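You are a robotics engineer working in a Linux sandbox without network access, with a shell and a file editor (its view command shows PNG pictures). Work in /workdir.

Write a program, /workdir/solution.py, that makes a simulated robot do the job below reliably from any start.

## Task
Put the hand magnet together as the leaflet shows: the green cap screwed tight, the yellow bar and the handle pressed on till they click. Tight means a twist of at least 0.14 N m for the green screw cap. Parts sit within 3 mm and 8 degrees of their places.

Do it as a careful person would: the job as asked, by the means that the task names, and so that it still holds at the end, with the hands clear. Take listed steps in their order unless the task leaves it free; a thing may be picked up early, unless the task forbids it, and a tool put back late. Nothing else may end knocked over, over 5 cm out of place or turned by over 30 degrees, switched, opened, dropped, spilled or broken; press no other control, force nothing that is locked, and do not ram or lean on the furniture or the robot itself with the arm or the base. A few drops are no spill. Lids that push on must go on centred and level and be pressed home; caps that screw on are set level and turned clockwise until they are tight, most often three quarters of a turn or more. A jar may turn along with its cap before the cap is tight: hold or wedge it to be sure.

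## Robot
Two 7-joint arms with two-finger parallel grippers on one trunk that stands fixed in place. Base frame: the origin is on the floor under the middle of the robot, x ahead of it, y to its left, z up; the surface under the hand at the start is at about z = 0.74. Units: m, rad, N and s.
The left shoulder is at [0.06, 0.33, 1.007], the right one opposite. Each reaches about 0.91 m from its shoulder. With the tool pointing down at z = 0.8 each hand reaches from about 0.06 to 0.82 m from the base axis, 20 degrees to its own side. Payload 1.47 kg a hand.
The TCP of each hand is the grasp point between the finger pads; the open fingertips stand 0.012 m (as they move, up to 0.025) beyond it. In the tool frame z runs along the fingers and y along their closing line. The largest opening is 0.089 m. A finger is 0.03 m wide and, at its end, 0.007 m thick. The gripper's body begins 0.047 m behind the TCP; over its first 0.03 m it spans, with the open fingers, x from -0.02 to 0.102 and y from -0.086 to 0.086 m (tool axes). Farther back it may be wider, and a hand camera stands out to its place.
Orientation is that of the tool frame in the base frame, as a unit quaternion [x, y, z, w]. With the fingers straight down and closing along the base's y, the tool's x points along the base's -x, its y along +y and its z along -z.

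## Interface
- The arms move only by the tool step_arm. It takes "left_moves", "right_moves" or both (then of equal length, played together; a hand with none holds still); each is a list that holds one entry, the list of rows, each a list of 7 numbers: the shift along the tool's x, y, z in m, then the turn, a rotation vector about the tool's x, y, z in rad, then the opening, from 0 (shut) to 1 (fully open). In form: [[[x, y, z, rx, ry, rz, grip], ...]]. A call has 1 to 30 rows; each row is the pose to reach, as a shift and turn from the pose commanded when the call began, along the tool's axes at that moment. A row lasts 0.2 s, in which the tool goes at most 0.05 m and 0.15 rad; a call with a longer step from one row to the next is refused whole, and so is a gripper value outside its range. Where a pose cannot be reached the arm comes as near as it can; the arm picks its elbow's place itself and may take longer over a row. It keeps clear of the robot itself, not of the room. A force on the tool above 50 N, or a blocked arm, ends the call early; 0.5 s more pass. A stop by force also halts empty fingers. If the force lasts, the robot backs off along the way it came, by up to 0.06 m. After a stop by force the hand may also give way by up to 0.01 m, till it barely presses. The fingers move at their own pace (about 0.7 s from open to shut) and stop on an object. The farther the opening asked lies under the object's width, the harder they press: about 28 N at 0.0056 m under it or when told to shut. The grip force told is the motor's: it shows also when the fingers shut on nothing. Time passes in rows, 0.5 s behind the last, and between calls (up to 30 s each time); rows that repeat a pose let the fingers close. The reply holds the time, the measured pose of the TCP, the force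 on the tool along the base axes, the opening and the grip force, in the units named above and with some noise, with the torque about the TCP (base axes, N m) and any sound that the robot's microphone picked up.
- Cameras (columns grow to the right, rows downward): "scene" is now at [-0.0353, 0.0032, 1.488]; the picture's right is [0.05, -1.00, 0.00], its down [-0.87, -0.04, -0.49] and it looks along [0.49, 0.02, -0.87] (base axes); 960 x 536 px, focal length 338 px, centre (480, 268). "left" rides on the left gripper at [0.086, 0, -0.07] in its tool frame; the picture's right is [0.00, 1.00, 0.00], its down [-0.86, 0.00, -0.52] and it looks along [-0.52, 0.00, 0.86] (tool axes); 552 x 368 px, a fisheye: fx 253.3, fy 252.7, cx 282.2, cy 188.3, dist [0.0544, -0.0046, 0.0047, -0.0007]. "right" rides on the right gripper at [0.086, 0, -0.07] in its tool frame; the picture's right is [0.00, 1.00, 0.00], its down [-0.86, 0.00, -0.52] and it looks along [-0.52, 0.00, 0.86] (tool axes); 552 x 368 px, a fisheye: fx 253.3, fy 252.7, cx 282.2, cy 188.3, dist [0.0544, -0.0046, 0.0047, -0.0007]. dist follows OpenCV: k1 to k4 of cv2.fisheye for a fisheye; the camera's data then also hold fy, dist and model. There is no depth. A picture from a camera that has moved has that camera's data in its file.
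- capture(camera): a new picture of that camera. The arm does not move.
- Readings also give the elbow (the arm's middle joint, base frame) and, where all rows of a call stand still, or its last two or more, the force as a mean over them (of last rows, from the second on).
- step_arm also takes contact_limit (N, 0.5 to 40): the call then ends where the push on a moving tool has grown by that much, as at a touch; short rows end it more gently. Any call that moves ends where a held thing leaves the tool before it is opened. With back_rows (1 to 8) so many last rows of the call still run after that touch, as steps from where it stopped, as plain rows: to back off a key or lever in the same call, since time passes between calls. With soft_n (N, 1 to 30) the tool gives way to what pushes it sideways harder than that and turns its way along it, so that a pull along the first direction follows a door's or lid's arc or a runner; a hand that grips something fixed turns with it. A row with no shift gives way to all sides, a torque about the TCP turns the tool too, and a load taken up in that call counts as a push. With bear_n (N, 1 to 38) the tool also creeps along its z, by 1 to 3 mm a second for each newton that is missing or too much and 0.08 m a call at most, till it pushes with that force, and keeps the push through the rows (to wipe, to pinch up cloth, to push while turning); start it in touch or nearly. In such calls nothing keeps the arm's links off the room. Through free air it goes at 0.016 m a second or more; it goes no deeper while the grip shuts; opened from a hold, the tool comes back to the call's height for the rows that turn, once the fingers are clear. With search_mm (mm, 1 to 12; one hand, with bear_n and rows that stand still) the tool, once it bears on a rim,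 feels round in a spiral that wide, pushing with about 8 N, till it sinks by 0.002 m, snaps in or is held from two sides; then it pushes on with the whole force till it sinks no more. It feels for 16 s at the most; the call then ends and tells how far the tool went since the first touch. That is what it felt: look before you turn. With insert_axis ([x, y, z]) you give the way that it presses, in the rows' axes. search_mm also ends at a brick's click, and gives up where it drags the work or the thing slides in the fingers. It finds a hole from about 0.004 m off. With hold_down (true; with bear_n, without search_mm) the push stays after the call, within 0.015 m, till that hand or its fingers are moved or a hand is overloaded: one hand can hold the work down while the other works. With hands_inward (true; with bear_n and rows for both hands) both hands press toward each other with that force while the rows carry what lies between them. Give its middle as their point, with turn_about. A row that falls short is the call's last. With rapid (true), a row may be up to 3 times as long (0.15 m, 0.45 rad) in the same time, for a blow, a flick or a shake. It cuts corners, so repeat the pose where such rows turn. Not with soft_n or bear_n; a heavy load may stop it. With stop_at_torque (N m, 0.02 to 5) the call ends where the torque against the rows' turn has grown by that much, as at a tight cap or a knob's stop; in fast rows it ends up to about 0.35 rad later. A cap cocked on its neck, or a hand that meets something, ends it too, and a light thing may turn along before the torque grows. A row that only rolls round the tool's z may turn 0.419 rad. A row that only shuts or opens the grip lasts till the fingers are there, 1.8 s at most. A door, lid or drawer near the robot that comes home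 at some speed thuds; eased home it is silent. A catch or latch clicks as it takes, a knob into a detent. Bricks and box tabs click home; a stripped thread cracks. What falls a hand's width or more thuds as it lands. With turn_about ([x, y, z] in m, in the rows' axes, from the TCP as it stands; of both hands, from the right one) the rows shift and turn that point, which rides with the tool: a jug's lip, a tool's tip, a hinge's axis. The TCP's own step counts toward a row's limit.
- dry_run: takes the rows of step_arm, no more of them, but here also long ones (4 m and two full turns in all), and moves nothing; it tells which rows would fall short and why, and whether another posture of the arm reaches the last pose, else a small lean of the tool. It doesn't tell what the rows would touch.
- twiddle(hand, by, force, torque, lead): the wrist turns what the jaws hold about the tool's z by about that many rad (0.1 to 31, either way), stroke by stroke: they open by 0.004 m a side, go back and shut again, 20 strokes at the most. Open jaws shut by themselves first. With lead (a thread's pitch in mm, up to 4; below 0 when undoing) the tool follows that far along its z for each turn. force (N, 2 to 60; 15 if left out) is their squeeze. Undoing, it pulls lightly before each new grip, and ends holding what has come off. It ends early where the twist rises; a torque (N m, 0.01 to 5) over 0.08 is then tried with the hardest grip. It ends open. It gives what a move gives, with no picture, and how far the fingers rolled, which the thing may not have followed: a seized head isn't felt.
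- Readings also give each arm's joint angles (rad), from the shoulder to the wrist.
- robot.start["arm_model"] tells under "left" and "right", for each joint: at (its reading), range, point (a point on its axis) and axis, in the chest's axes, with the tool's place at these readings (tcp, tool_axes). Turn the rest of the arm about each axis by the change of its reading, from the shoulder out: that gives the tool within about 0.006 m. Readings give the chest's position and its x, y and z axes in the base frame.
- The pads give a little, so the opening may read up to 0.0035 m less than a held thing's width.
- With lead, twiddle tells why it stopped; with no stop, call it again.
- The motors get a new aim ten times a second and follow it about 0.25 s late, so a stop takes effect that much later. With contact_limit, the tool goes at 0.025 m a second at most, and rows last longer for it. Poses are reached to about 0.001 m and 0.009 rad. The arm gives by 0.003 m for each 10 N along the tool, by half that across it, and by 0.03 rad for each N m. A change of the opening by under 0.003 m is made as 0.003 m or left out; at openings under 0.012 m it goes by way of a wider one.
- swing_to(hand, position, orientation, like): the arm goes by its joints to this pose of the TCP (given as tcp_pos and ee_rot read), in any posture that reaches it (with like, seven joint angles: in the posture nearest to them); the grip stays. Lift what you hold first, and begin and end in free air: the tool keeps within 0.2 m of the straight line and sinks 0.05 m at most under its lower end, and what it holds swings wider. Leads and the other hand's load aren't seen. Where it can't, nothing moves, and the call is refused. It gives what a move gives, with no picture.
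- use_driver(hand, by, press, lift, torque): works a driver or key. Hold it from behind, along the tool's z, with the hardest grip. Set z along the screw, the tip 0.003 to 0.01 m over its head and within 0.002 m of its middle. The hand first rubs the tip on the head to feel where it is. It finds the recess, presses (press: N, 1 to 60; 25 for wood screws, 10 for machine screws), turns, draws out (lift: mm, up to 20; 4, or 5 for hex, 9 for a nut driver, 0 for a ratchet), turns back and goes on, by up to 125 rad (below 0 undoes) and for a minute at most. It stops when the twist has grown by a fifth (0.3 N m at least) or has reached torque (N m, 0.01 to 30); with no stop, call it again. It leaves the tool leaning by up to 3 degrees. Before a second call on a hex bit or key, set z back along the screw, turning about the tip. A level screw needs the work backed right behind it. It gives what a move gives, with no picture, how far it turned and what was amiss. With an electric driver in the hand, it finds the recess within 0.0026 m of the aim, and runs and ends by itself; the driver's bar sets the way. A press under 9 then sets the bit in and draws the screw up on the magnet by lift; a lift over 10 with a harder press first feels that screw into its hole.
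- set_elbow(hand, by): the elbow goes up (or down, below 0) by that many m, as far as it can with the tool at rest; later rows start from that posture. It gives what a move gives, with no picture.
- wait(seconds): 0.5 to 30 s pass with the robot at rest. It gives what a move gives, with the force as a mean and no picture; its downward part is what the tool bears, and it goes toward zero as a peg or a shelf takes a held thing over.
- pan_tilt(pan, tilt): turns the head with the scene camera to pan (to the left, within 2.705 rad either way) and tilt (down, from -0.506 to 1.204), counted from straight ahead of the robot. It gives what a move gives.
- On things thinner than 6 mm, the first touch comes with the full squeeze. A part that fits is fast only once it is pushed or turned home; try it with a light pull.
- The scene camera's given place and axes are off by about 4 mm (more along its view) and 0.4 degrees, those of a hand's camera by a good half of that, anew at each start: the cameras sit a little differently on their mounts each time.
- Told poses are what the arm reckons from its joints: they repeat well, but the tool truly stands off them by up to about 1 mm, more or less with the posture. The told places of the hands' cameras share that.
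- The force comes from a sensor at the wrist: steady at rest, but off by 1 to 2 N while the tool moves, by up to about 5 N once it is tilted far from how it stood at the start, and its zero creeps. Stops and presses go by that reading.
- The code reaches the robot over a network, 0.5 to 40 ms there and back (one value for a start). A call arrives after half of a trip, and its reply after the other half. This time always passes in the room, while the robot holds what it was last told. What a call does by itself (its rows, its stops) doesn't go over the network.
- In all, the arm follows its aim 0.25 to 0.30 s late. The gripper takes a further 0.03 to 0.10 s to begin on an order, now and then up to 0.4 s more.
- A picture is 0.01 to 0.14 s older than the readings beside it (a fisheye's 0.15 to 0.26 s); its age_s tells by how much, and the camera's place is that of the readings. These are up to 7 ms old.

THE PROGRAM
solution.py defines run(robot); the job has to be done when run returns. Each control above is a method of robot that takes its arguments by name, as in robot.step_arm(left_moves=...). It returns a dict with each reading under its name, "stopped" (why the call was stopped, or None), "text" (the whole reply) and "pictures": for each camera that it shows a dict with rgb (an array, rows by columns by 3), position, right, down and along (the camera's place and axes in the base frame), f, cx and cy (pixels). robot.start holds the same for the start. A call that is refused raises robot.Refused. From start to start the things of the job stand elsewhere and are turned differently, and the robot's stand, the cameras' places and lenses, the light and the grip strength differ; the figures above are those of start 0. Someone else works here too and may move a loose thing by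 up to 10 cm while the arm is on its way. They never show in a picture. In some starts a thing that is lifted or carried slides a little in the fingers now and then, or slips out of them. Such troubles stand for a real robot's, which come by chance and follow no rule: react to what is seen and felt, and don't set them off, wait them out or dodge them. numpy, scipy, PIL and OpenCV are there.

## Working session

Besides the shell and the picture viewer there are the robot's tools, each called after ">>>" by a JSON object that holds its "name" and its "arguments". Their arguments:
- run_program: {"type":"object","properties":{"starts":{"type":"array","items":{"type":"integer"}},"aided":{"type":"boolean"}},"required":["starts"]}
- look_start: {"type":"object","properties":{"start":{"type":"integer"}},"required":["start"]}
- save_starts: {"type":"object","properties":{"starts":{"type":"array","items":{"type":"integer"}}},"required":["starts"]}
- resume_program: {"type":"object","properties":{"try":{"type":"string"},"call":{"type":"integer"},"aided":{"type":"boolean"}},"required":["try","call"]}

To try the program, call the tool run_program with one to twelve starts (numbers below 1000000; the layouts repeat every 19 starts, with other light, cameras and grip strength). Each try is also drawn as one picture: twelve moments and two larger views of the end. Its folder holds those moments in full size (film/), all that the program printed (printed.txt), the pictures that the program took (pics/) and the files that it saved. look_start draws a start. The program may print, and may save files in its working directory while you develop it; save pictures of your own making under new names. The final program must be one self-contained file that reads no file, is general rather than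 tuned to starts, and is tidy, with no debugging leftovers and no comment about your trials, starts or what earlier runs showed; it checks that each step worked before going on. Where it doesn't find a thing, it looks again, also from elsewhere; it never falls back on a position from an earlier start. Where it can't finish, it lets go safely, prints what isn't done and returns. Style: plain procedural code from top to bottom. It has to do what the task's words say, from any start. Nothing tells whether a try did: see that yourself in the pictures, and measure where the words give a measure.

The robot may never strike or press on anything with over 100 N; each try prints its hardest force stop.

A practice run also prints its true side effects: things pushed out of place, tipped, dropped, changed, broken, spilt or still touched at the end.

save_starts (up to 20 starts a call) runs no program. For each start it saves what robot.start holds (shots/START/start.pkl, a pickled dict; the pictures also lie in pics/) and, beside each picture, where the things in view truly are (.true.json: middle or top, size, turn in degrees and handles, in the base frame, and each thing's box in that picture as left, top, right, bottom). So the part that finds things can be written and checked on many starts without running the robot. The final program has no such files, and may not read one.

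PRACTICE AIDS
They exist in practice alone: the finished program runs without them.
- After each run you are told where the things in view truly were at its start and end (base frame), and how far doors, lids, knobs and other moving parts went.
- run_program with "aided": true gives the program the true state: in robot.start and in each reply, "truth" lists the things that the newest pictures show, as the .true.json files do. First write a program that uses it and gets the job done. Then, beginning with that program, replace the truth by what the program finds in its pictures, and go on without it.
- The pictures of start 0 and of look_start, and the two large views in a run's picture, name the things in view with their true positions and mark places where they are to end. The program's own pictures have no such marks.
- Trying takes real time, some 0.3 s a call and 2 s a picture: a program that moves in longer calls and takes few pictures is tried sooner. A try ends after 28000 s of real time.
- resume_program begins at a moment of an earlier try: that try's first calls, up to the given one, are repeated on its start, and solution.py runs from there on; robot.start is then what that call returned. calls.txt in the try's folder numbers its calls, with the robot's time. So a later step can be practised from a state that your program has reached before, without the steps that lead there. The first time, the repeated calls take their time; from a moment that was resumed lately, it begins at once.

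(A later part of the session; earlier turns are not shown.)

>>> {"name": "run_program", "arguments": {"starts": [111,112,113,114,115,116,117,118,119,120,121,122]}}

```text
start 111: the program ran to its end; ended at 566 s after 323 calls; force stops 0; side effects: none; picture: runs/050_start111/film.png
truly, at the start (base frame, m): brass pull rod middle [0.411, 0.169, 0.792], turned 105.0 degrees; ring magnet middle [0.622, 0.254, 0.755], turned 1.0 degrees; buffer ring middle [0.474, 0.132, 0.753], turned 21.0 degrees; return spring middle [0.517, -0.247, 0.765], turned 139.0 degrees; green screw cap middle [0.62, -0.168, 0.757], turned 33.0 degrees; yellow release bar middle [0.454, -0.173, 0.757], turned 121.0 degrees; bow handle middle [0.458, -0.057, 0.769], turned 178.0 degrees; magnet can middle [0.59, 0.03, 0.782], turned -90.0 degrees; magnet work board middle [0.56, 0.03, 0.754], turned -90.0 degrees
truly, at the end (base frame, m): green screw cap middle [0.592, 0.031, 0.811], turned 11.0 degrees; yellow release bar middle [0.592, 0.032, 0.86], turned 90.0 degrees; bow handle middle [0.592, 0.031, 0.862], turned 90.0 degrees

start 112: the program ran to its end; ended at 576 s after 324 calls; force stops 0; side effects: none; picture: runs/050_start112/film.png
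truly, at the start (base frame, m): brass pull rod middle [0.253, 0.161, 0.792], turned 40.0 degrees; ring magnet middle [0.321, 0.131, 0.755], turned 128.0 degrees; buffer ring middle [0.31, 0.038, 0.753], turned -124.0 degrees; return spring middle [0.416, -0.058, 0.765], turned 27.0 degrees; green screw cap middle [0.298, -0.175, 0.757], turned 138.0 degrees; yellow release bar middle [0.467, 0.203, 0.761], turned -166.0 degrees; bow handle middle [0.44, -0.164, 0.764], turned 172.0 degrees; magnet can middle [0.44, 0.08, 0.782], turned -90.0 degrees; magnet work board middle [0.41, 0.08, 0.754], turned -90.0 degrees; bright steel tab middle [0.575, -0.381, 0.764], turned -90.0 degrees; black plastic sleeve middle [0.575, -0.417, 0.761], turned -90.0 degrees; black plastic sleeve middle [0.625, -0.399, 0.761], turned -90.0 degrees; rusty reject tab middle [0.575, -0.453, 0.764], turned -90.0 degrees; hand magnet leaflet middle [0.727, 0.027, 0.873], turned -105.0 degrees; bright steel tab middle [0.625, -0.435, 0.764], turned -90.0 degrees; bright steel tab middle [0.575, -0.489, 0.764], turned -90.0 degrees
truly, at the end (base frame, m): green screw cap middle [0.442, 0.079, 0.811], turned 179.0 degrees; yellow release bar middle [0.443, 0.079, 0.86], turned -90.0 degrees; bow handle middle [0.442, 0.079, 0.862], turned 89.0 degrees; bright steel tab middle [0.575, -0.489, 0.764], turned -90.0 degrees; rusty reject tab middle [0.575, -0.453, 0.764], turned -90.0 degrees

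start 113: the program ran to its end; ended at 641 s after 369 calls; force stops 0; side effects: none; picture: runs/050_start113/film.png
truly, at the start (base frame, m): brass pull rod middle [0.335, 0.286, 0.801], turned 19.0 degrees; ring magnet middle [0.327, 0.143, 0.755], turned 86.0 degrees; buffer ring middle [0.256, 0.174, 0.744], turned 109.0 degrees; return spring middle [0.452, 0.003, 0.765], turned 20.0 degrees; green screw cap middle [0.278, 0.027, 0.754], turned -85.0 degrees; yellow release bar middle [0.446, -0.145, 0.757], turned 45.0 degrees; bow handle middle [0.452, -0.065, 0.769], turned 172.0 degrees; magnet can middle [0.44, 0.08, 0.782], turned -90.0 degrees; hand magnet leaflet middle [0.736, 0.095, 0.873], turned -97.0 degrees; magnet work board middle [0.41, 0.08, 0.754], turned -90.0 degrees; bright steel tab middle [0.575, -0.381, 0.764], turned -90.0 degrees
truly, at the end (base frame, m): green screw cap middle [0.441, 0.079, 0.811], turned -83.0 degrees; yellow release bar middle [0.442, 0.078, 0.86], turned 90.0 degrees; bow handle middle [0.441, 0.079, 0.862], turned 90.0 degrees; bright steel tab middle [0.575, -0.489, 0.764], turned -90.0 degrees; rusty reject tab middle [0.575, -0.453, 0.764], turned -90.0 degrees

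start 114: the program ran to its end; ended at 589 s after 329 calls; force stops 0; side effects: none; picture: runs/050_start114/film.png
truly, at the start (base frame, m): brass pull rod middle [0.381, -0.059, 0.801], turned 48.0 degrees; ring magnet middle [0.27, 0.191, 0.746], turned -127.0 degrees; buffer ring middle [0.343, 0.323, 0.753], turned -99.0 degrees; return spring middle [0.397, 0.21, 0.765], turned -88.0 degrees; green screw cap middle [0.467, -0.111, 0.757], turned 12.0 degrees; yellow release bar middle [0.313, -0.111, 0.757], turned -170.0 degrees; bow handle middle [0.382, -0.213, 0.764], turned -139.0 degrees; magnet can middle [0.44, 0.08, 0.782], turned -90.0 degrees; magnet work board middle [0.41, 0.08, 0.754], turned -90.0 degrees; hand magnet leaflet middle [0.712, 0.159, 0.873], turned -100.0 degrees; bright steel tab middle [0.575, -0.381, 0.764], turned -90.0 degrees; black plastic sleeve middle [0.575, -0.417, 0.761], turned -90.0 degrees; black plastic sleeve middle [0.625, -0.399, 0.761], turned -90.0 degrees; rusty reject tab middle [0.575, -0.453, 0.764], turned -90.0 degrees
truly, at the end (base frame, m): green screw cap middle [0.442, 0.081, 0.811], turned -4.0 degrees; yellow release bar middle [0.442, 0.081, 0.86], turned 91.0 degrees; bow handle middle [0.442, 0.081, 0.862], turned 90.0 degrees; bright steel tab middle [0.575, -0.489, 0.764], turned -90.0 degrees; rusty reject tab middle [0.575, -0.453, 0.764], turned -90.0 degrees

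start 115: the program ran to its end; ended at 661 s after 393 calls; force stops 0; side effects: none; picture: runs/050_start115/film.png
truly, at the start (base frame, m): brass pull rod middle [0.253, 0.193, 0.745], turned -144.0 degrees; ring magnet middle [0.41, 0.321, 0.755], turned 16.0 degrees; buffer ring middle [0.506, 0.304, 0.753], turned -158.0 degrees; return spring middle [0.477, 0.186, 0.765], turned -144.0 degrees; green screw cap middle [0.336, 0.024, 0.756], turned 44.0 degrees; yellow release bar middle [0.361, -0.126, 0.757], turned -109.0 degrees; bow handle middle [0.501, -0.076, 0.769], turned -171.0 degrees; magnet can middle [0.49, 0.08, 0.782], turned -90.0 degrees; magnet work board middle [0.46, 0.08, 0.754], turned -90.0 degrees; hand magnet leaflet middle [0.768, -0.006, 0.873], turned -102.0 degrees; bright steel tab middle [0.625, -0.381, 0.764], turned -90.0 degrees; black plastic sleeve middle [0.625, -0.417, 0.761], turned -90.0 degrees; black plastic sleeve middle [0.675, -0.399, 0.761], turned -90.0 degrees
truly, at the end (base frame, m): brass pull rod middle [0.493, 0.079, 0.807], turned -100.0 degrees; green screw cap middle [0.492, 0.08, 0.811], turned -12.0 degrees; yellow release bar middle [0.493, 0.079, 0.86], turned -91.0 degrees; bow handle middle [0.492, 0.08, 0.862], turned 90.0 degrees

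start 116: the program ran to its end; ended at 560 s after 321 calls; force stops 0; side effects: none; picture: runs/050_start116/film.png
truly, at the start (base frame, m): brass pull rod middle [0.375, 0.147, 0.801], turned -105.0 degrees; ring magnet middle [0.401, 0.32, 0.755], turned 69.0 degrees; buffer ring middle [0.25, 0.041, 0.744], turned -24.0 degrees; return spring middle [0.456, 0.024, 0.765], turned -22.0 degrees; green screw cap middle [0.463, -0.126, 0.757], turned -75.0 degrees; yellow release bar middle [0.312, 0.213, 0.757], turned 60.0 degrees; bow handle middle [0.366, -0.05, 0.769], turned 107.0 degrees; magnet can middle [0.44, 0.08, 0.782], turned -90.0 degrees; magnet work board middle [0.41, 0.08, 0.754], turned -90.0 degrees; hand magnet leaflet middle [0.724, 0.058, 0.873], turned -77.0 degrees
truly, at the end (base frame, m): green screw cap middle [0.442, 0.081, 0.811], turned -78.0 degrees; yellow release bar middle [0.442, 0.08, 0.86], turned 90.0 degrees; bow handle middle [0.442, 0.081, 0.862], turned 89.0 degrees; bright steel tab middle [0.575, -0.489, 0.764], turned -90.0 degrees; rusty reject tab middle [0.575, -0.453, 0.764], turned -90.0 degrees

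start 117: the program ran to its end; ended at 648 s after 380 calls; force stops 0; side effects: none; picture: runs/050_start117/film.png
truly, at the start (base frame, m): brass pull rod middle [0.368, 0.4, 0.752], turned -171.0 degrees; ring magnet middle [0.467, 0.277, 0.755], turned 70.0 degrees; buffer ring middle [0.37, 0.099, 0.753], turned 165.0 degrees; return spring middle [0.467, -0.032, 0.765], turned 142.0 degrees; green screw cap middle [0.332, 0.006, 0.757], turned -106.0 degrees; yellow release bar middle [0.274, -0.089, 0.748], turned 102.0 degrees; bow handle middle [0.45, -0.219, 0.764], turned 10.0 degrees; magnet can middle [0.44, 0.03, 0.782], turned -90.0 degrees; magnet work board middle [0.41, 0.03, 0.754], turned -90.0 degrees; hand magnet leaflet middle [0.686, -0.025, 0.873], turned -98.0 degrees; bright steel tab middle [0.575, -0.431, 0.764], turned -90.0 degrees; black plastic sleeve middle [0.575, -0.467, 0.761], turned -90.0 degrees; black plastic sleeve middle [0.625, -0.449, 0.761], turned -90.0 degrees
truly, at the end (base frame, m): brass pull rod middle [0.443, 0.03, 0.807], turned 94.0 degrees; green screw cap middle [0.442, 0.03, 0.811], turned -102.0 degrees; yellow release bar middle [0.443, 0.03, 0.86], turned 90.0 degrees; bow handle middle [0.442, 0.03, 0.862], turned 90.0 degrees; bright steel tab middle [0.575, -0.539, 0.764], turned -90.0 degrees; rusty reject tab middle [0.575, -0.503, 0.764], turned -90.0 degrees; black plastic sleeve middle [0.575, -0.467, 0.761], turned -90.0 degrees

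start 118: the program ran to its end; ended at 566 s after 330 calls; force stops 0; side effects: none; picture: runs/050_start118/film.png
truly, at the start (base frame, m): brass pull rod middle [0.464, -0.089, 0.801], turned 161.0 degrees; ring magnet middle [0.386, 0.029, 0.754], turned -62.0 degrees; buffer ring middle [0.356, 0.213, 0.744], turned 175.0 degrees; return spring middle [0.519, -0.059, 0.765], turned 54.0 degrees; green screw cap middle [0.569, -0.176, 0.757], turned -117.0 degrees; yellow release bar middle [0.375, -0.127, 0.748], turned 87.0 degrees; bow handle middle [0.489, 0.14, 0.77], turned 89.0 degrees; magnet can middle [0.54, 0.03, 0.782], turned -90.0 degrees; magnet work board middle [0.51, 0.03, 0.754], turned -90.0 degrees; hand magnet leaflet middle [0.771, 0.106, 0.873], turned -92.0 degrees
truly, at the end (base frame, m): green screw cap middle [0.542, 0.031, 0.811], turned -136.0 degrees; yellow release bar middle [0.543, 0.031, 0.86], turned 90.0 degrees; bow handle middle [0.542, 0.031, 0.862], turned 90.0 degrees

start 119: the program ran to its end; ended at 641 s after 372 calls; force stops 0; side effects: none; picture: runs/050_start119/film.png
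truly, at the start (base frame, m): brass pull rod middle [0.422, 0.105, 0.801], turned 38.0 degrees; ring magnet middle [0.419, 0.299, 0.755], turned 132.0 degrees; buffer ring middle [0.248, 0.18, 0.744], turned 143.0 degrees; return spring middle [0.267, -0.121, 0.748], turned 91.0 degrees; green screw cap middle [0.286, 0.059, 0.756], turned 15.0 degrees; yellow release bar middle [0.262, -0.042, 0.748], turned 23.0 degrees; bow handle middle [0.438, -0.141, 0.771], turned -97.0 degrees; magnet can middle [0.44, 0.03, 0.782], turned -90.0 degrees; magnet work board middle [0.41, 0.03, 0.754], turned -90.0 degrees; hand magnet leaflet middle [0.714, -0.011, 0.873], turned -76.0 degrees
truly, at the end (base frame, m): brass pull rod middle [0.442, 0.03, 0.807], turned 29.0 degrees; green screw cap middle [0.442, 0.029, 0.811], turned 16.0 degrees; yellow release bar middle [0.442, 0.03, 0.86], turned 90.0 degrees; bow handle middle [0.442, 0.03, 0.862], turned 90.0 degrees; bright steel tab middle [0.575, -0.539, 0.764], turned -90.0 degrees; rusty reject tab middle [0.575, -0.503, 0.764], turned -90.0 degrees; black plastic sleeve middle [0.575, -0.467, 0.761], turned -90.0 degrees

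start 120: the program ran to its end; ended at 605 s after 352 calls; force stops 0; side effects: none; picture: runs/050_start120/film.png
truly, at the start (base frame, m): brass pull rod middle [0.474, -0.225, 0.801], turned 92.0 degrees; ring magnet middle [0.425, 0.038, 0.755], turned -90.0 degrees; buffer ring middle [0.507, 0.027, 0.753], turned -108.0 degrees; return spring middle [0.534, 0.08, 0.765], turned -98.0 degrees; green screw cap middle [0.547, -0.295, 0.757], turned 121.0 degrees; yellow release bar middle [0.455, -0.094, 0.757], turned 100.0 degrees; bow handle middle [0.437, -0.314, 0.765], turned 4.0 degrees; magnet can middle [0.54, -0.07, 0.782], turned -90.0 degrees; magnet work board middle [0.51, -0.07, 0.754], turned -90.0 degrees; hand magnet leaflet middle [0.8, -0.116, 0.873], turned -79.0 degrees; bright steel tab middle [0.675, -0.531, 0.764], turned -90.0 degrees
truly, at the end (base frame, m): brass pull rod middle [0.542, -0.069, 0.807], turned 111.0 degrees; ring magnet middle [0.542, -0.068, 0.764], turned -108.0 degrees; buffer ring middle [0.541, -0.068, 0.774], turned -129.0 degrees; return spring middle [0.543, -0.069, 0.795], turned -122.0 degrees; green screw cap middle [0.542, -0.069, 0.811], turned 129.0 degrees; yellow release bar middle [0.542, -0.069, 0.86], turned 90.0 degrees; bow handle middle [0.542, -0.069, 0.862], turned 91.0 degrees

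start 121: the program ran to its end; ended at 771 s after 449 calls; force stops 0; side effects: none; picture: runs/050_start121/film.png
truly, at the start (base frame, m): brass pull rod middle [0.377, 0.006, 0.801], turned 180.0 degrees; ring magnet middle [0.375, 0.096, 0.755], turned 58.0 degrees; buffer ring middle [0.409, -0.054, 0.753], turned 78.0 degrees; return spring middle [0.367, 0.186, 0.765], turned 156.0 degrees; green screw cap middle [0.52, -0.14, 0.757], turned -90.0 degrees; yellow release bar middle [0.315, -0.142, 0.748], turned -165.0 degrees; bow handle middle [0.434, -0.127, 0.769], turned 124.0 degrees; magnet can middle [0.49, -0.02, 0.782], turned -90.0 degrees; magnet work board middle [0.46, -0.02, 0.754], turned -90.0 degrees
truly, at the end (base frame, m): brass pull rod middle [0.492, -0.019, 0.807], turned 166.0 degrees; green screw cap middle [0.492, -0.019, 0.811], turned 162.0 degrees; yellow release bar middle [0.492, -0.019, 0.86], turned -90.0 degrees; bow handle middle [0.492, -0.019, 0.862], turned 90.0 degrees

start 122: the program ran to its end; ended at 684 s after 382 calls; force stops 0; side effects: none; picture: runs/050_start122/film.png
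truly, at the start (base frame, m): brass pull rod middle [0.353, -0.016, 0.801], turned -12.0 degrees; ring magnet middle [0.392, 0.14, 0.755], turned 120.0 degrees; buffer ring middle [0.336, -0.206, 0.752], turned -81.0 degrees; return spring middle [0.393, 0.21, 0.765], turned 180.0 degrees; green screw cap middle [0.492, -0.11, 0.757], turned 71.0 degrees; yellow release bar middle [0.478, 0.045, 0.757], turned 9.0 degrees; bow handle middle [0.414, -0.281, 0.767], turned 50.0 degrees; magnet can middle [0.49, -0.02, 0.782], turned -90.0 degrees; magnet work board middle [0.46, -0.02, 0.754], turned -90.0 degrees; bright steel tab middle [0.625, -0.481, 0.764], turned -90.0 degrees; black plastic sleeve middle [0.625, -0.517, 0.761], turned -90.0 degrees; rusty reject tab middle [0.625, -0.553, 0.764], turned -90.0 degrees; black plastic sleeve middle [0.675, -0.499, 0.761], turned -90.0 degrees; bright steel tab middle [0.625, -0.589, 0.764], turned -90.0 degrees; black plastic sleeve middle [0.675, -0.571, 0.761], turned -90.0 degrees
truly, at the end (base frame, m): green screw cap middle [0.492, -0.019, 0.811], turned 162.0 degrees; yellow release bar middle [0.492, -0.019, 0.86], turned 90.0 degrees; bow handle middle [0.492, -0.018, 0.862], turned 90.0 degrees
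```

```bash
cd /workdir && cat digest.py && python digest.py 050; cat runs/050_start1*/printed.txt | head
```

```text
"""digest.py RUN [starts]: one line per part with what happened"""
import sys,glob,re,os
run=sys.argv[1]
ds=sorted(glob.glob(f'runs/{run}_start*'),key=lambda d:int(d.split('start')[1]))
if len(sys.argv)>2: ds=[d for d in ds if d.split('start')[1] in sys.argv[2:]]
for d in ds:
    s=int(d.split('start')[1]); print('---',s,'layout',s%19)
    if not os.path.exists(d+'/log.txt'): continue
    cur=[]
    for l in open(d+'/log.txt'):
        w=l.split()
        if not w: continue
        if l.startswith('====='): 
            if cur: print('  ',' '.join(cur))
            cur=[w[1].upper()+'@'+w[4]]
        elif l.startswith('PLAN'):
            if w[2]=='None': cur.append('NOPLAN')
            else: cur.append('[%s %s/%s%s]'%(w[2][0],w[7],w[10],'' if w[15]!='-999' else ' aside'))
        elif l.startswith('search'): cur.append('s:%s%s'%(w[2][:3],w[1][1:]))
        elif l.startswith('there') and float(w[1])<.45: cur.append('there'+w[1][1:])
        elif l.startswith('neighbour') and float(w[2])<.3: cur.append('nb:%s%s'%(w[1][:3],w[2][1:]))
        elif l.startswith('in hand'):
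            a,b=map(float,re.findall(r'[\d.]+',l.split(']')[0])); 
            if max(a,b)<.45 or b>a+.08: cur.append('hand%.2f/%.2f'%(a,b))
        elif l.startswith('goal') and float(w[1])<.4: cur.append('goal'+w[1][1:])
        elif l.startswith('thread'): cur.append('t'+w[5][2:5])
        elif l.startswith('sitting') and w[2] not in ('magnet','buffer'): cur.append('sit'+w[1][1:])
        elif l.startswith('ring'): cur.append('ring%.1f/%.1f/%.2f'%tuple(map(float,w[2:5])))
        elif l.startswith('over'): cur.append('cap'+re.search(r'([\d.]+) *\] tilt ([\d.]+)',l).expand(r'\1/\2'))
        elif l.startswith('heading'): cur.append('h%.0f'%float(w[2]))
        elif l.startswith(('LOST','REFUSED','unsnapped','Runtime','NOTE')): cur.append(w[0] if w[0]!='NOTE' else '_'.join(w[1:]))
        elif l.startswith('    #'):
            if ' snap' in l: cur.append('SNAP'+''.join(re.findall(r"bear_n': (\d+)",l)))
            for k in ('thud','crack','click','clatter'):
                if k in l: cur.append(k.upper())
            if 'stopped' in l and 'the torque' in l: cur.append('TQ')
            elif 'stopped' in l and 'changed by as much' not in l: cur.append('STOP(%s)'%l.split('stopped')[1].strip()[:70])
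        elif l.startswith('END'): cur.append('END'+w[2])
    print('  ',' '.join(cur))
--- 111 layout 16
   s:cap.78 s:han.64 s:rod.73 s:bar.64 s:mag.84 s:buf.77 s:spr.66
   ROD@36 [l 0/0] t789 sit.49
   MAGNET@63 [l 0/0] hand0.48/0.62 t827 ring1.0/0.0/-1.89
   BUFFER@88 [l 0/0] t826 ring1.0/0.0/-0.84
   SPRING@113 [r 0/0] t827 sit.69
   CAP@141 [r 0/0] t807 sit.72 cap815.4/0.3 TQ cap811.6/0.4
   BAR@202 [r 0/90] t855 t855 t850 sit.71 h15 h0 SNAP24
   HANDLE@264 [l 4/100] hand0.43/0.58 replan4 t829 t807 sit.63 h-14 h-1 SNAP17 END1022s
--- 112 layout 17
   s:cap.80 s:han.73 s:rod.79 s:bar.73 s:mag.87 s:buf.91 s:spr.64
   ROD@37 [r 0/0] t788 sit.55
   MAGNET@62 [l 0/0] t826 ring1.0/0.0/-1.83
   BUFFER@90 [l 0/0] t826 ring1.0/0.0/-0.83
   SPRING@115 [l 0/0] t826 sit.66
   CAP@141 [l 0/0] t806 sit.72 cap815./1.0 TQ cap811.3/1.0
   BAR@202 [l 0/0] t851 sit.64 h-0 SNAP24
   HANDLE@236 [l 2/100] STOP(in row 5 (left hand): the held thing left the tool; the commanded pose) LOST s:han.71 [l 2/100] t829 t806 sit.64 h46 h-0 SNAP31 END1042s
--- 113 layout 18
   s:cap.78 s:han.70 s:rod.75 s:bar.49 s:mag.77 s:buf.74 s:spr.66
   ROD@39 [l 15/15] t788 sit.41
   MAGNET@67 [l 0/0] goal.36 t827 ring1.0/0.0/-1.63
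   BUFFER@92 [r 0/0] t826 ring1.0/0.0/-0.81
   SPRING@120 [l 15/15] t827 sit.62
   CAP@149 [l 7/15] t808 sit.66 cap814.5/1.3 TQ cap811.1/1.6
   BAR@210 NOPLAN [r 12/90 aside] s:han.74 [l 5/75] hand0.45/0.69 replan3 t850 sit.63 h-61 h0 SNAP17
   HANDLE@296 [l 3/100] t828 t820 t818 t820 t807 sit.66 h58 h1 SNAP31 END1104s
--- 114 layout 0
   s:cap.83 s:han.71 s:rod.85 s:bar.64 s:mag.78 s:buf.81 s:spr.58
   ROD@36 [l 0/0] t788 sit.45
   MAGNET@64 [r 0/0] t826 ring1.0/0.0/-1.61
   BUFFER@92 [l 0/0] t827 ring1.0/0.0/-0.83
   SPRING@119 [l 0/0] hand0.44/0.44 t826 sit.63
   CAP@145 [r 0/0] t807 sit.69 cap815.1/1.2 TQ cap811.3/0.2
   BAR@208 [l 0/90] t857 t851 sit.53 h90 h-0 SNAP17
   HANDLE@267 [l 3/100] t828 t818 t807 sit.67 h45 h-0 SNAP24 END1011s
--- 115 layout 1
   s:cap.72 s:han.68 s:rod.68 s:bar.52 s:mag.83 s:buf.82 s:spr.60
   ROD@37 [r 14/120 aside] there.38 s:rod.59 [l 54/45] hand0.55/0.67 t789 sit.43
   MAGNET@98 [l 0/0] t826 ring1.0/0.0/-1.74
   BUFFER@124 [l 0/0] t827 ring1.0/0.0/-0.69
   SPRING@149 [l 0/0] hand0.39/0.39 t827 sit.64
   CAP@175 [l 8/15] s:cap.75 [l 1/15] hand0.21/0.62 replan4 t810 sit.69 cap815./0.8 TQ cap811.4/0.8
   BAR@268 [l 0/90] t856 t856 t850 sit.58 h-90 h0 SNAP17
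   HANDLE@329 [r 3/100] t828 t817 t806 sit.69 h-29 h-0 SNAP24 END1122s
--- 116 layout 2
   s:cap.79 s:han.68 s:rod.78 s:bar.60 s:mag.83 s:buf.78 s:spr.70
   ROD@37 [l 0/0] t788 sit.41
   MAGNET@65 [l 0/0] t826 ring1.0/0.0/-1.67
   BUFFER@90 [r 0/0] t827 ring1.0/0.0/-0.68
   SPRING@118 [l 0/0] t827 sit.59
   CAP@147 [r 0/0] t813 sit.67 cap815.2/0.7 TQ cap811.3/0.4
   BAR@210 [l 15/75] t849 sit.59 h-59 h0 SNAP24
   HANDLE@259 [l 3/100] t829 t818 t806 sit.66 h44 h1 SNAP24 END1007s
--- 117 layout 3
   s:cap.75 s:han.48 s:rod.71 s:bar.61 s:mag.86 s:buf.79 s:spr.54
   ROD@36 [l 53/45] hand0.56/0.67 t788 sit.62
   MAGNET@65 [l 0/0] t826 ring1.0/0.0/-1.63
   BUFFER@90 [l 0/0] t826 ring1.0/0.0/-0.79
   SPRING@115 [l 0/0] t826 sit.56
   CAP@141 [l 0/0] t807 sit.72 cap814.6/1.4 TQ cap810.9/1.1
   BAR@202 [r 15/75] t850 sit.55 h-89 h-0 SNAP17
   HANDLE@252 [r 18/90 aside] s:han.55 [r 13/90 aside] there.43 s:han.66 [r 3/100] t829 t817 t806 sit.66 h-58 h-1 SNAP24 END1069s
--- 118 layout 4
   s:cap.78 s:han.64 s:rod.73 s:bar.69 s:mag.84 s:buf.71 s:spr.64
   ROD@36 [r 0/0] t788 sit.49
   MAGNET@61 [l 14/30] t827 ring1.0/0.0/-1.80
   BUFFER@89 [l 0/0] t826 ring1.0/0.0/-0.77
   SPRING@114 [r 0/0] hand0.39/0.39 t827 sit.75
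   CAP@143 [r 0/0] t846 t848 t807 sit.71 cap814.6/0.7 TQ cap811.8/1.0
   BAR@218 [r 15/75] t851 sit.67 h16 h1 SNAP17
   HANDLE@266 [l 31/107] goal.06 t829 t817 t806 sit.62 h-16 h-0 SNAP31 END1071s
--- 119 layout 5
   s:cap.73 s:han.72 s:rod.75 s:bar.57 s:mag.84 s:buf.75 s:spr.58
   ROD@37 [l 0/0] t789 sit.57
   MAGNET@65 [l 0/0] STOP(in row 4 (left hand): the held thing left the tool; the commanded pose) LOST s:mag.82 [l 0/0] t827 ring1.0/0.0/-1.81
   BUFFER@117 [r 0/0] t827 ring1.0/0.0/-0.83
   SPRING@145 [r 15/75] t827 sit.61
   CAP@173 [l 8/15] hand0.27/0.66 t807 sit.70 cap813.9/8.4 TQ cap810.7/0.9
   BAR@237 [l 9/90 aside] s:bar.59 [r 0/90] t853 sit.60 h-89 h-0 SNAP24
   HANDLE@317 [r 15/90] t829 t806 sit.67 h-58 h0 SNAP24 END1067s
--- 120 layout 6
   s:cap.83 s:han.61 s:rod.82 s:bar.61 s:mag.84 s:buf.79 s:spr.68
   ROD@39 [r 0/0] t788 sit.58
   MAGNET@64 [r 0/0] goal.39 t827 ring1.0/0.0/-1.75
   BUFFER@89 [r 0/0] t827 ring1.0/0.0/-0.75
   SPRING@114 [r 0/0] hand0.42/0.42 t827 sit.63
   CAP@140 [r 0/0] t808 sit.69 cap814.9/0.1 TQ cap811./0.8
   BAR@201 [r 15/105] goal.00 goal.37 t856 goal.00 t851 sit.64 h15 h0 SNAP24
   HANDLE@257 [r 17/90 aside] s:han.65 [r 20/90 aside] s:han.68 [r 3/100] t828 t805 sit.68 h-2 SNAP24 END1045s
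--- 121 layout 7
   s:cap.77 s:han.65 s:rod.78 s:bar.65 s:mag.81 s:buf.84 s:spr.62
   ROD@36 [r 0/0] t788 sit.64
   MAGNET@61 [l 0/0] t826 ring1.0/0.0/-1.81
   BUFFER@89 [l 0/0] there.06 s:buf.87 [l 0/0] t826 ring1.0/0.0/-0.79
   SPRING@143 [l 0/0] hand0.31/0.56 replan4 t857 hand0.44/0.44 t857 hand0.44/0.44 t857 t857 t841 t857 t857 t857 t840 t857 t856 t839 sit.63
   CAP@247 [r 0/0] t808 sit.72 cap815.4/0.4 TQ cap811.4/0.5
   BAR@310 [l 0/90 aside] s:bar.60 [l 0/90] hand0.61/0.71 t850 sit.64 h-89 h-0 SNAP24
   HANDLE@393 [r 15/100] goal.39 t829 t806 sit.60 h-46 h0 SNAP17 END1305s
--- 122 layout 8
   s:cap.76 s:han.17 s:rod.79 s:bar.66 s:mag.79 s:buf.80 s:spr.64
   ROD@37 s:han.47 s:han.64 [r 0/0] t789 sit.49
   MAGNET@95 [l 0/0] t826 ring1.0/0.0/-2.07
   BUFFER@123 [l 21/15] t826 ring1.0/0.0/-0.84
   SPRING@149 [l 0/0] hand0.39/0.39 t827 sit.66
   CAP@175 [r 0/0] t813 sit.66 cap815.5/0.7 TQ cap810.3/1.0
   BAR@239 [r 0/90 aside] s:bar.62 [l 0/90] t850 sit.66 h90 h0 SNAP17
   HANDLE@320 [r 14/90] t829 t817 t806 sit.61 h-61 h-0 SNAP24 END1126s
```

View /workdir/runs/050_start121/film.png

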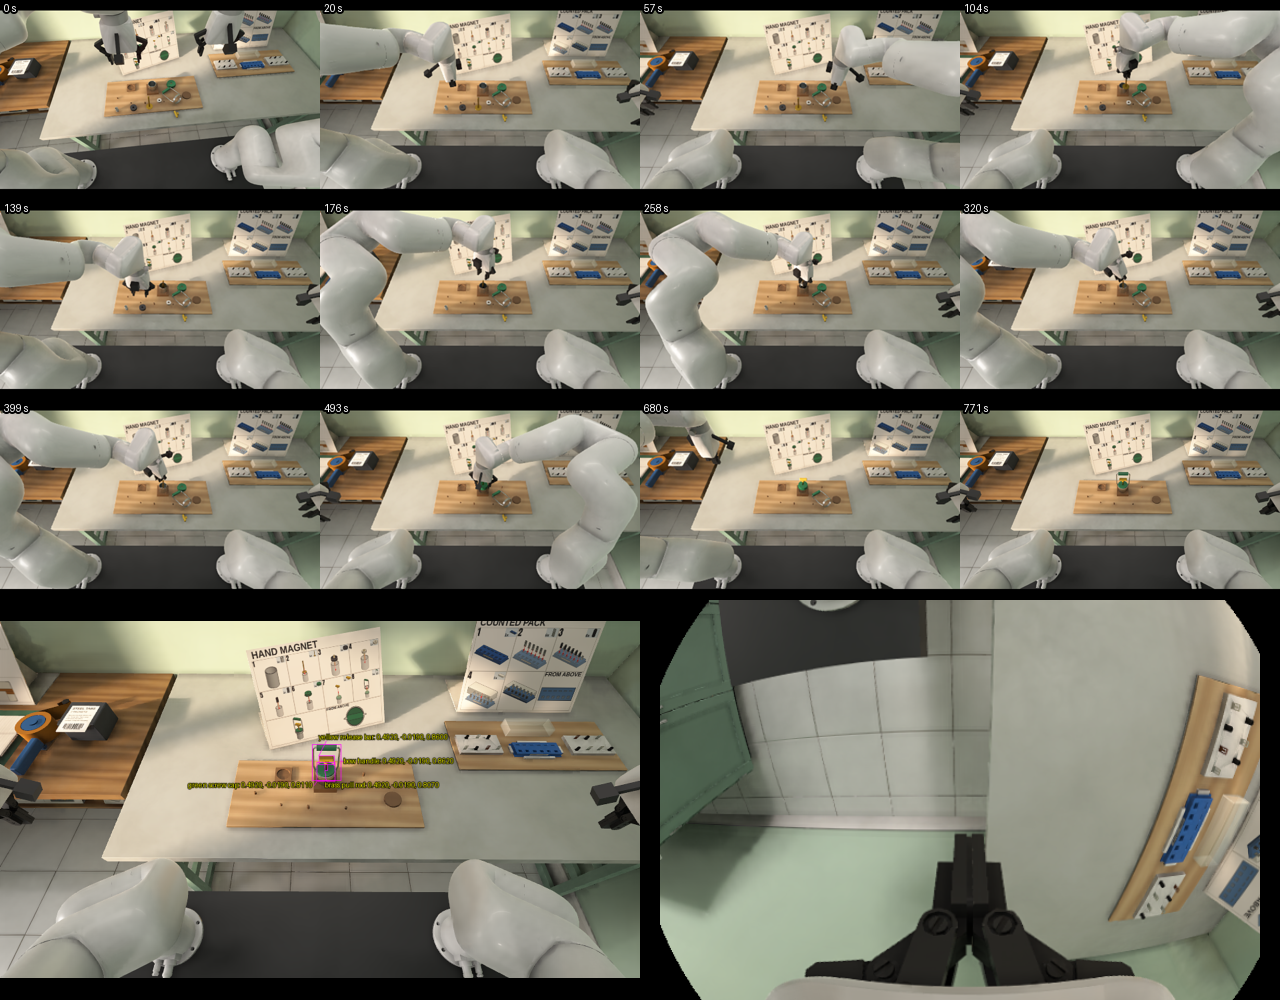

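```bash
cd /workdir && sed -n '/===== spring/,/===== cap/p' runs/050_start121/log.txt | cut -c1-220 | head -120; cat vw.py
```

```text
===== spring after call 143 real 469s
PLAN spring left merit 21.1 pick lean 0 place lean 0 cam up -0.00 heading 135 open 0.031 depth 12.0 aside 0.0 hold 0.024 low 0.804 [ 0.46 -0.2  -0.01  2.69 -0.    0.65 -0.09] [ 0.65  0.32  0.04  1.77 -0.01  1.05 -0.09]
    #144 271s step_arm left  [488.1 -19.4 920.1] F [0.5, 0.1, -0.1] T [-0.01, 0.07, -0.01] w 0.0312 0.0   
    #145 273s swing_to left  [365.1 186.5 912.8] F [0.8, 0.2, 0.0] T [-0.03, 0.12, -0.01] w 0.0312 0.2   [ 0.4 -0.4 -0.   2.6  0.   0.9 -0.1]
    #146 274s step_arm left  [365.5 186.1 829.4] F [0.5, 0.1, -0.1] T [-0.02, 0.07, -0.01] w 0.0312 0.0   
  view 26 left drift [-0.26 -1.11 -0.02] [0.03 0.03 0.08] board 0.70 n 143
there 0.54 spring [365.5 184.6 766.1] tilt 0.1 yaw 149.5 
    #149 279s step_arm left {'contact_limit': 4} [365.9 185.7 786.1] F [0.7, 0.2, -0.2] T [-0.03, 0.11, -0.01] w 0.0312 0.0   
  view 27 left drift [-0.25 -0.9  -0.09] [-0.05  0.08  0.14] board 0.73 n 101
there 0.55 spring [365.7 184.2 765.7] tilt 0.2 yaw 149.5 
    #152 281s step_arm left  [365.8 184.7 786.2] F [0.3, 0.2, 0.0] T [-0.03, 0.05, -0.01] w 0.0312 0.1   
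    #153 282s step_arm left  [365.8 184.7 786.2] F [0.4, 0.1, 0.0] T [-0.01, 0.06, 0.0] w 0.0156 27.7   
    #154 284s step_arm left  [365.3 184.6 926.2] F [0.6, 0.5, -0.4] T [-0.06, 0.09, -0.01] w 0.0156 28.4   
    #155 286s swing_to left  [488.3 -18.8 925.8] F [0.4, 0.0, -0.4] T [0.01, 0.06, -0.01] w 0.0152 28.4   [ 0.7  0.3  0.   1.8 -0.   1.1 -0.1]
    #156 287s step_arm left  [488.5 -18.9 918.3] F [0.5, 0.1, -0.2] T [-0.02, 0.08, -0.01] w 0.0152 27.9   
  view 28 left drift [ 0.48 -1.11 -0.08] [0.19 0.09 0.01] board 0.76 n 493
in hand spring [0.31 0.56] [-0.2 -0.6  0.9][  0.1 -14.3   0. ]
held spring [487.8 -18.  897.1] tilt 14.4 yaw 135.0 
NOTE replan4
    #159 291s step_arm left  [464.4   2.8 918.7] F [0.4, 0.1, -0.4] T [-0.02, 0.07, -0.02] w 0.0152 27.2   
  view 29 left drift [ 0.39 -0.64  0.17] [0.18 0.02 0.02] board 0.75 n 476
in hand spring [0.45 0.45] [0.1 0.1 0.1][0.  0.3 0. ]
held spring [467.8   0.1 897.7] tilt 0.4 yaw 134.9 
goal 0.91 can [488.4 -20.8 781.5] tilt 0.0 yaw 0.1 
goal 0.52 rod [488.6 -20.8 807. ] tilt 0.0 yaw 0.1 
    #162 294s step_arm left  [485.3 -18.4 918. ] F [0.4, 0.2, -0.5] T [-0.04, 0.06, -0.02] w 0.0152 27.6   
    #163 295s step_arm left {'contact_limit': 4} [485.6 -18.5 911.7] F [0.3, -0.1, -0.4] T [0.01, 0.05, -0.01] w 0.0152 28.2   
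    #164 298s step_arm left {'contact_limit': 3} [485.8 -18.7 894.5] F [0.1, 0.1, 0.1] T [0.01, 0.04, -0.01] w 0.0152 27.6  stopped in row 14 (left hand): the force on the tool changed by as much as was asked; the comman
thread spring 0.0000 0.0000 foot 0.8571 low 0.8055 aside [-0.26  0.01  0.  ]
    #165 299s step_arm left  [485.1 -17.5 918.4] F [0.4, 0.0, -0.6] T [0.0, 0.07, -0.01] w 0.0152 27.8   
    #166 300s step_arm left  [464.5   3.  917.7] F [0.6, -0.2, -0.5] T [0.03, 0.08, -0.02] w 0.0152 27.9   
  view 30 left drift [ 0.24 -0.62  0.07] [ 0.15 -0.02  0.03] board 0.73 n 476
in hand spring [0.44 0.44] [0.1 0.3 0.1][ 0. -0.  0.]
held spring [467.5  -0.2 896.8] tilt 0.2 yaw 135.1 
goal 0.90 can [488.4 -20.8 781.5] tilt 0.0 yaw 0.1 
goal 0.55 rod [488.3 -20.8 807. ] tilt 0.0 yaw 0.1 
    #169 304s step_arm left  [486.4 -18.5 918.2] F [0.0, 0.1, -0.6] T [-0.03, 0.0, -0.01] w 0.0152 28.5   
    #170 304s step_arm left {'contact_limit': 4} [486.3 -18.7 911.5] F [0.3, 0.2, -0.4] T [-0.03, 0.05, -0.02] w 0.0152 28.4   
    #171 308s step_arm left {'contact_limit': 3} [486.4 -18.7 894.7] F [0.2, 0.2, 0.2] T [-0.01, 0.04, -0.01] w 0.0152 27.3  stopped in row 14 (left hand): the force on the tool changed by as much as was asked; the comma
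thread spring 0.0011 0.0000 foot 0.8572 low 0.8055 aside [-0.63  0.06  0.  ]
    #172 309s step_arm left  [486.1 -18.9 918.9] F [0.4, 0.0, -0.7] T [-0.01, 0.06, -0.02] w 0.0152 28.6   
    #173 310s step_arm left  [464.2   3.3 917.7] F [0.2, 0.1, -0.8] T [-0.03, 0.03, -0.02] w 0.0152 27.7   
  view 31 left drift [ 0.29 -0.73  0.13] [ 0.16 -0.    0.03] board 0.73 n 475
in hand spring [0.44 0.44] [-0.1  0.3 -0.1][ 0.  -0.2  0. ]
held spring [467.3   0.1 897.2] tilt 0.3 yaw 135.1 
goal 0.90 can [488.4 -20.9 781.5] tilt 0.0 yaw 0.1 
goal 0.52 rod [488.6 -20.7 807. ] tilt 0.0 yaw 0.1 
    #176 313s step_arm left  [484.5 -17.  917.3] F [0.7, 0.4, -0.7] T [-0.1, 0.09, -0.03] w 0.0152 27.4   
    #177 314s step_arm left {'contact_limit': 4} [484.6 -17.1 911.1] F [0.5, 0.0, -0.5] T [-0.02, 0.06, -0.01] w 0.0152 27.8   
    #178 317s step_arm left {'contact_limit': 3} [485.2 -17.4 894.3] F [0.2, 0.3, 0.2] T [-0.03, 0.05, -0.01] w 0.0152 27.7  stopped in row 14 (left hand): the force on the tool changed by as much as was asked; the comma
thread spring -0.0011 0.0000 foot 0.8570 low 0.8055 aside [-0.33  0.13  0.  ]
    #179 318s step_arm left  [484.5 -17.2 918.8] F [0.4, 0.2, -0.8] T [-0.05, 0.05, -0.02] w 0.0152 27.7   
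    #180 319s step_arm left  [464.2   3.3 917.8] F [0.6, 0.7, -0.3] T [-0.11, 0.1, -0.04] w 0.0152 27.7   
  view 32 left drift [ 0.11 -0.9  -0.05] [ 0.2  -0.07  0.02] board 0.73 n 474
in hand spring [0.49 0.49] [0.  0.1 0. ][ 0.  -0.1  0. ]
held spring [467.3  -0.1 897. ] tilt 0.1 yaw 135.1 
goal 0.90 can [488.3 -21.  781.5] tilt 0.0 yaw 0.1 
goal 0.54 rod [488.2 -20.8 807. ] tilt 0.0 yaw 0.1 
    #183 322s step_arm left  [486.6 -19.4 918.2] F [0.3, 0.2, -0.7] T [-0.04, 0.03, -0.01] w 0.0152 28.0   
    #184 323s step_arm left {'contact_limit': 4} [486.8 -19.1 911.2] F [0.4, -0.1, -0.5] T [0.0, 0.05, -0.01] w 0.0152 27.8   
    #185 326s step_arm left {'contact_limit': 3} [487.  -19.7 894.6] F [0.2, 0.4, 0.4] T [-0.03, 0.08, -0.01] w 0.0152 28.0  stopped in row 14 (left hand): the force on the tool changed by as much as was asked; the comma
thread spring 0.0022 0.0000 foot 0.8571 low 0.8055 aside [-0.71  0.01  0.  ]
    #186 327s step_arm left  [486.5 -19.4 918.5] F [0.4, 0.0, -0.8] T [-0.02, 0.06, -0.02] w 0.0152 27.8   
    #187 328s step_arm left  [464.6   3.2 918.2] F [0.3, 0.2, -1.0] T [-0.05, 0.05, -0.02] w 0.0152 27.9   
  view 33 left drift [ 0.24 -0.72 -0.11] [ 0.17 -0.07  0.02] board 0.73 n 475
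in hand spring [0.5 0.5] [-0.1  0.2 -0.1][ 0.  -0.1  0. ]
held spring [467.7   0.3 897.2] tilt 0.1 yaw 135.1 
goal 0.91 can [488.4 -20.9 781.5] tilt 0.0 yaw 0.1 
goal 0.56 rod [488.1 -20.7 807. ] tilt 0.0 yaw 0.1 
    #190 332s step_arm left  [483.7 -15.1 918.2] F [0.4, 0.3, -0.6] T [-0.06, 0.05, -0.03] w 0.0152 27.4   
    #191 334s step_arm left {'contact_limit': 4} [483.7 -16.1 911.6] F [0.5, 0.3, -0.7] T [-0.07, 0.06, -0.02] w 0.0152 28.2   
    #192 339s step_arm left {'contact_limit': 3} [483.6 -15.6 878.6] F [0.3, 0.2, -0.6] T [-0.03, 0.03, -0.02] w 0.0152 28.4  stopped in row 23 (left hand): the force on the tool changed by as much as was asked; the comm
thread spring -0.0022 0.0000 foot 0.8411 low 0.8055 aside [-0.75  0.1   0.  ]
    #193 340s step_arm left  [483.5 -16.1 918.3] F [0.4, 0.2, -0.7] T [-0.04, 0.05, -0.03] w 0.0152 27.6   
    #194 341s step_arm left  [464.    3.9 918.2] F [0.1, 0.0, -0.6] T [-0.01, 0.02, -0.01] w 0.0152 27.9   
  view 34 left drift [ 0.17 -1.09  0.08] [ 0.17 -0.01  0.03] board 0.74 n 475
in hand spring [0.5 0.5] [ 0.  -0.3  0. ][ 0.  -0.2  0. ]
held spring [467.3   0.9 897.7] tilt 0.1 yaw 135.1 
goal 0.90 can [488.4 -20.9 781.5] tilt 0.0 yaw 0.1 
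goal 0.45 rod [488.4 -20.7 807. ] tilt 0.0 yaw 0.1 
    #197 344s step_arm left  [485.7 -17.1 918.9] F [0.2, 0.1, -0.5] T [-0.04, 0.02, -0.01] w 0.0152 27.7   
    #198 345s step_arm left {'contact_limit': 4} [485.1 -16.9 911.4] F [0.3, 0.0, -0.2] T [0.0, 0.05, -0.01] w 0.0152 27.3   
    #199 348s step_arm left {'contact_limit': 3} [485.7 -17.2 894.5] F [0.2, 0.2, -0.1] T [-0.01, 0.06, -0.02] w 0.0152 27.4  stopped in row 14 (left hand): the force on the tool changed by as much as was asked; the comm
thread spring 0.0000 0.0011 foot 0.8571 low 0.8055 aside [-0.46  0.13  0.  ]
    #200 349s step_arm left  [485.7 -17.1 918.8] F [0.4, 0.0, -0.8] T [-0.02, 0.06, -0.02] w 0.0152 28.1   
    #201 350s step_arm left  [464.8   4.1 917.9] F [0.4, 0.0, -0.6] T [-0.02, 0.06, -0.02] w 0.0152 27.3   
  view 35 left drift [ 0.   -0.88  0.03] [ 0.14 -0.03  0.01] board 0.73 n 474
in hand spring [0.49 0.49] [ 0.1 -0.2  0. ][ 0.  -0.1  0. ]
held spring [467.7   1.1 897. ] tilt 0.1 yaw 135.0 
goal 0.90 can [488.4 -20.9 781.5] tilt 0.0 yaw 0.1 
goal 0.46 rod [488.7 -20.6 807. ] tilt 0.0 yaw 0.1 
    #204 354s step_arm left  [484.8 -18.4 918.4] F [0.3, 0.1, -0.4] T [-0.02, 0.05, -0.02] w 0.0152 27.8   
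    #205 355s step_arm left {'contact_limit': 4} [484.6 -18.2 910.7] F [0.4, 0.4, -0.4] T [-0.06, 0.05, -0.02] w 0.0152 27.4   
    #206 358s step_arm left {'contact_limit': 3} [484.9 -18.3 894.4] F [0.3, 0.3, 0.1] T [-0.03, 0.07, -0.02] w 0.0152 28.1  stopped in row 14 (left hand): the force on the tool changed by as much as was asked; the comma
thread spring 0.0000 -0.0011 foot 0.8570 low 0.8055 aside [-0.18  0.2   0.  ]
    #207 359s step_arm left  [484.3 -18.1 918.5] F [0.5, 0.1, -0.7] T [-0.02, 0.07, -0.03] w 0.0152 27.8   
    #208 360s step_arm left  [464.9   3.7 918.1] F [0.5, 0.3, -0.6] T [-0.05, 0.06, -0.04] w 0.0152 28.1   
  view 36 left drift [ 0.06 -0.85  0.14] [ 0.15 -0.04  0.03] board 0.75 n 475
in hand spring [0.49 0.49] [ 0.1 -0.1  0.1][ 0.  -0.1  0. ]
held spring [468.1   0.3 897.2] tilt 0.1 yaw 135.1 
goal 0.91 can [488.4 -20.9 781.5] tilt 0.0 yaw 0.1 
goal 0.57 rod [488.5 -21.  807. ] tilt 0.0 yaw 0.1 
    #211 363s step_arm left  [487.5 -20.5 917.9] F [0.2, 0.3, -0.6] T [-0.07, 0.04, -0.03] w 0.0152 28.2   
    #212 364s step_arm left {'contact_limit': 4} [487.6 -20.3 911.3] F [0.3, 0.1, -0.1] T [-0.01, 0.06, -0.02] w 0.0152 27.8   
    #213 368s step_arm left {'contact_limit': 3} [488.  -20.4 894.7] F [0.4, 0.4, 0.0] T [-0.07, 0.06, -0.02] w 0.0152 27.9  stopped in row 14 (left hand): the force on the tool changed by as much as was asked; the comma
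thread spring 0.0033 0.0000 foot 0.8573 low 0.8055 aside [-0.36 -0.14  0.  ]
    #214 368s step_arm left  [486.8 -20.3 918.1] F [-0.1, 0.4, -0.3] T [-0.06, 0.01, -0.03] w 0.0152 28.1   
    #215 370s step_arm left  [464.1   4.  917.5] F [0.3, 0.4, -0.5] T [-0.06, 0.04, -0.03] w 0.0152 28.1   
  view 37 left drift [ 0.05 -0.8  -0.01] [ 0.18 -0.05  0.01] board 0.74 n 475
in hand spring [0.48 0.48] [-0.  -0.1  0. ][ 0.  -0.2  0. ]
held spring [467.3   0.8 896.6] tilt 0.1 yaw 135.0 
goal 0.91 can [488.5 -21.  781.5] tilt 0.0 yaw 0.1 
goal 0.51 rod [488.6 -21.1 807. ] tilt 0.0 yaw 0.1 
    #218 372s step_arm left  [482.6 -16.2 918.5] F [0.3, 0.8, -0.3] T [-0.11, 0.04, -0.04] w 0.0152 27.6   
    #219 373s step_arm left {'contact_limit': 4} [482.9 -16.  911.1] F [0.2, 0.1, -0.1] T [-0.01, 0.04, -0.01] w 0.0152 27.7   
    #220 379s step_arm left {'contact_limit': 3} [483.3 -15.5 878.1] F [0.5, 0.2, -0.3] T [-0.04, 0.05, -0.02] w 0.0152 27.8  stopped in row 24 (left hand): the force on the tool changed by as much as was asked; the comm
thread spring -0.0033 0.0000 foot 0.8406 low 0.8055 aside [-0.28 -0.27  0.  ]
    #221 380s step_arm left  [482.8 -15.5 918.6] F [0.3, 0.0, -0.4] T [-0.01, 0.04, -0.02] w 0.0152 28.0   
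    #222 381s step_arm left  [464.4   3.1 918.3] F [0.9, 0.2, -0.3] T [-0.03, 0.13, -0.04] w 0.0152 27.9   
  view 38 left drift [ 0.09 -1.    0.09] [ 0.16 -0.04  0.02] board 0.74 n 475
# vw.py RUN_startS idx [idx...] [z=zoom] -> v.png overlays of logged views
from dev import *
def getviews(run):
    V=pickle.load(open(f'/workdir/runs/{run}/views.pkl','rb'))
    for v in V:
        p=v['shot'][0]; v['shot']=(dict(p,rgb=cv2.imdecode(p['rgb'],1)),*v['shot'][1:])
    return V
def mk(v):
    w=make_view(*v['shot'],v['fix']); w['pose']=v['pose']; where.clear(); where.update(v['where']); add_colours(w,where['board']); return w
if __name__=='__main__':
    V=getviews(sys.argv[1]); ims=[]; crop=[int(a[2:]) for a in sys.argv if a.startswith('c=')]
    for i in [int(a) for a in sys.argv[2:] if '=' not in a]:
        v=V[i]; w=mk(v); items=[carry(T,in_sight(w,MODELS[n],T,bench(n))[0]) for tag,n,T in v['marks']]
        if crop: im=draw(w,items,zoom=520/crop[0],size=crop[0],at=None if sum(map(len,items)) else v['shot'][1][:3,3])
        else: im=draw(w,items+[carry(where['board'],in_sight(w,MODELS['board'],where['board'],bench('board')[1:])[0])],zoom=1.4)
        ims.append(label(im,'%d '%i+' '.join(t+' '+n for t,n,_ in v['marks'])))
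    sheet(ims,min(len(ims),3 if crop else 2))
```

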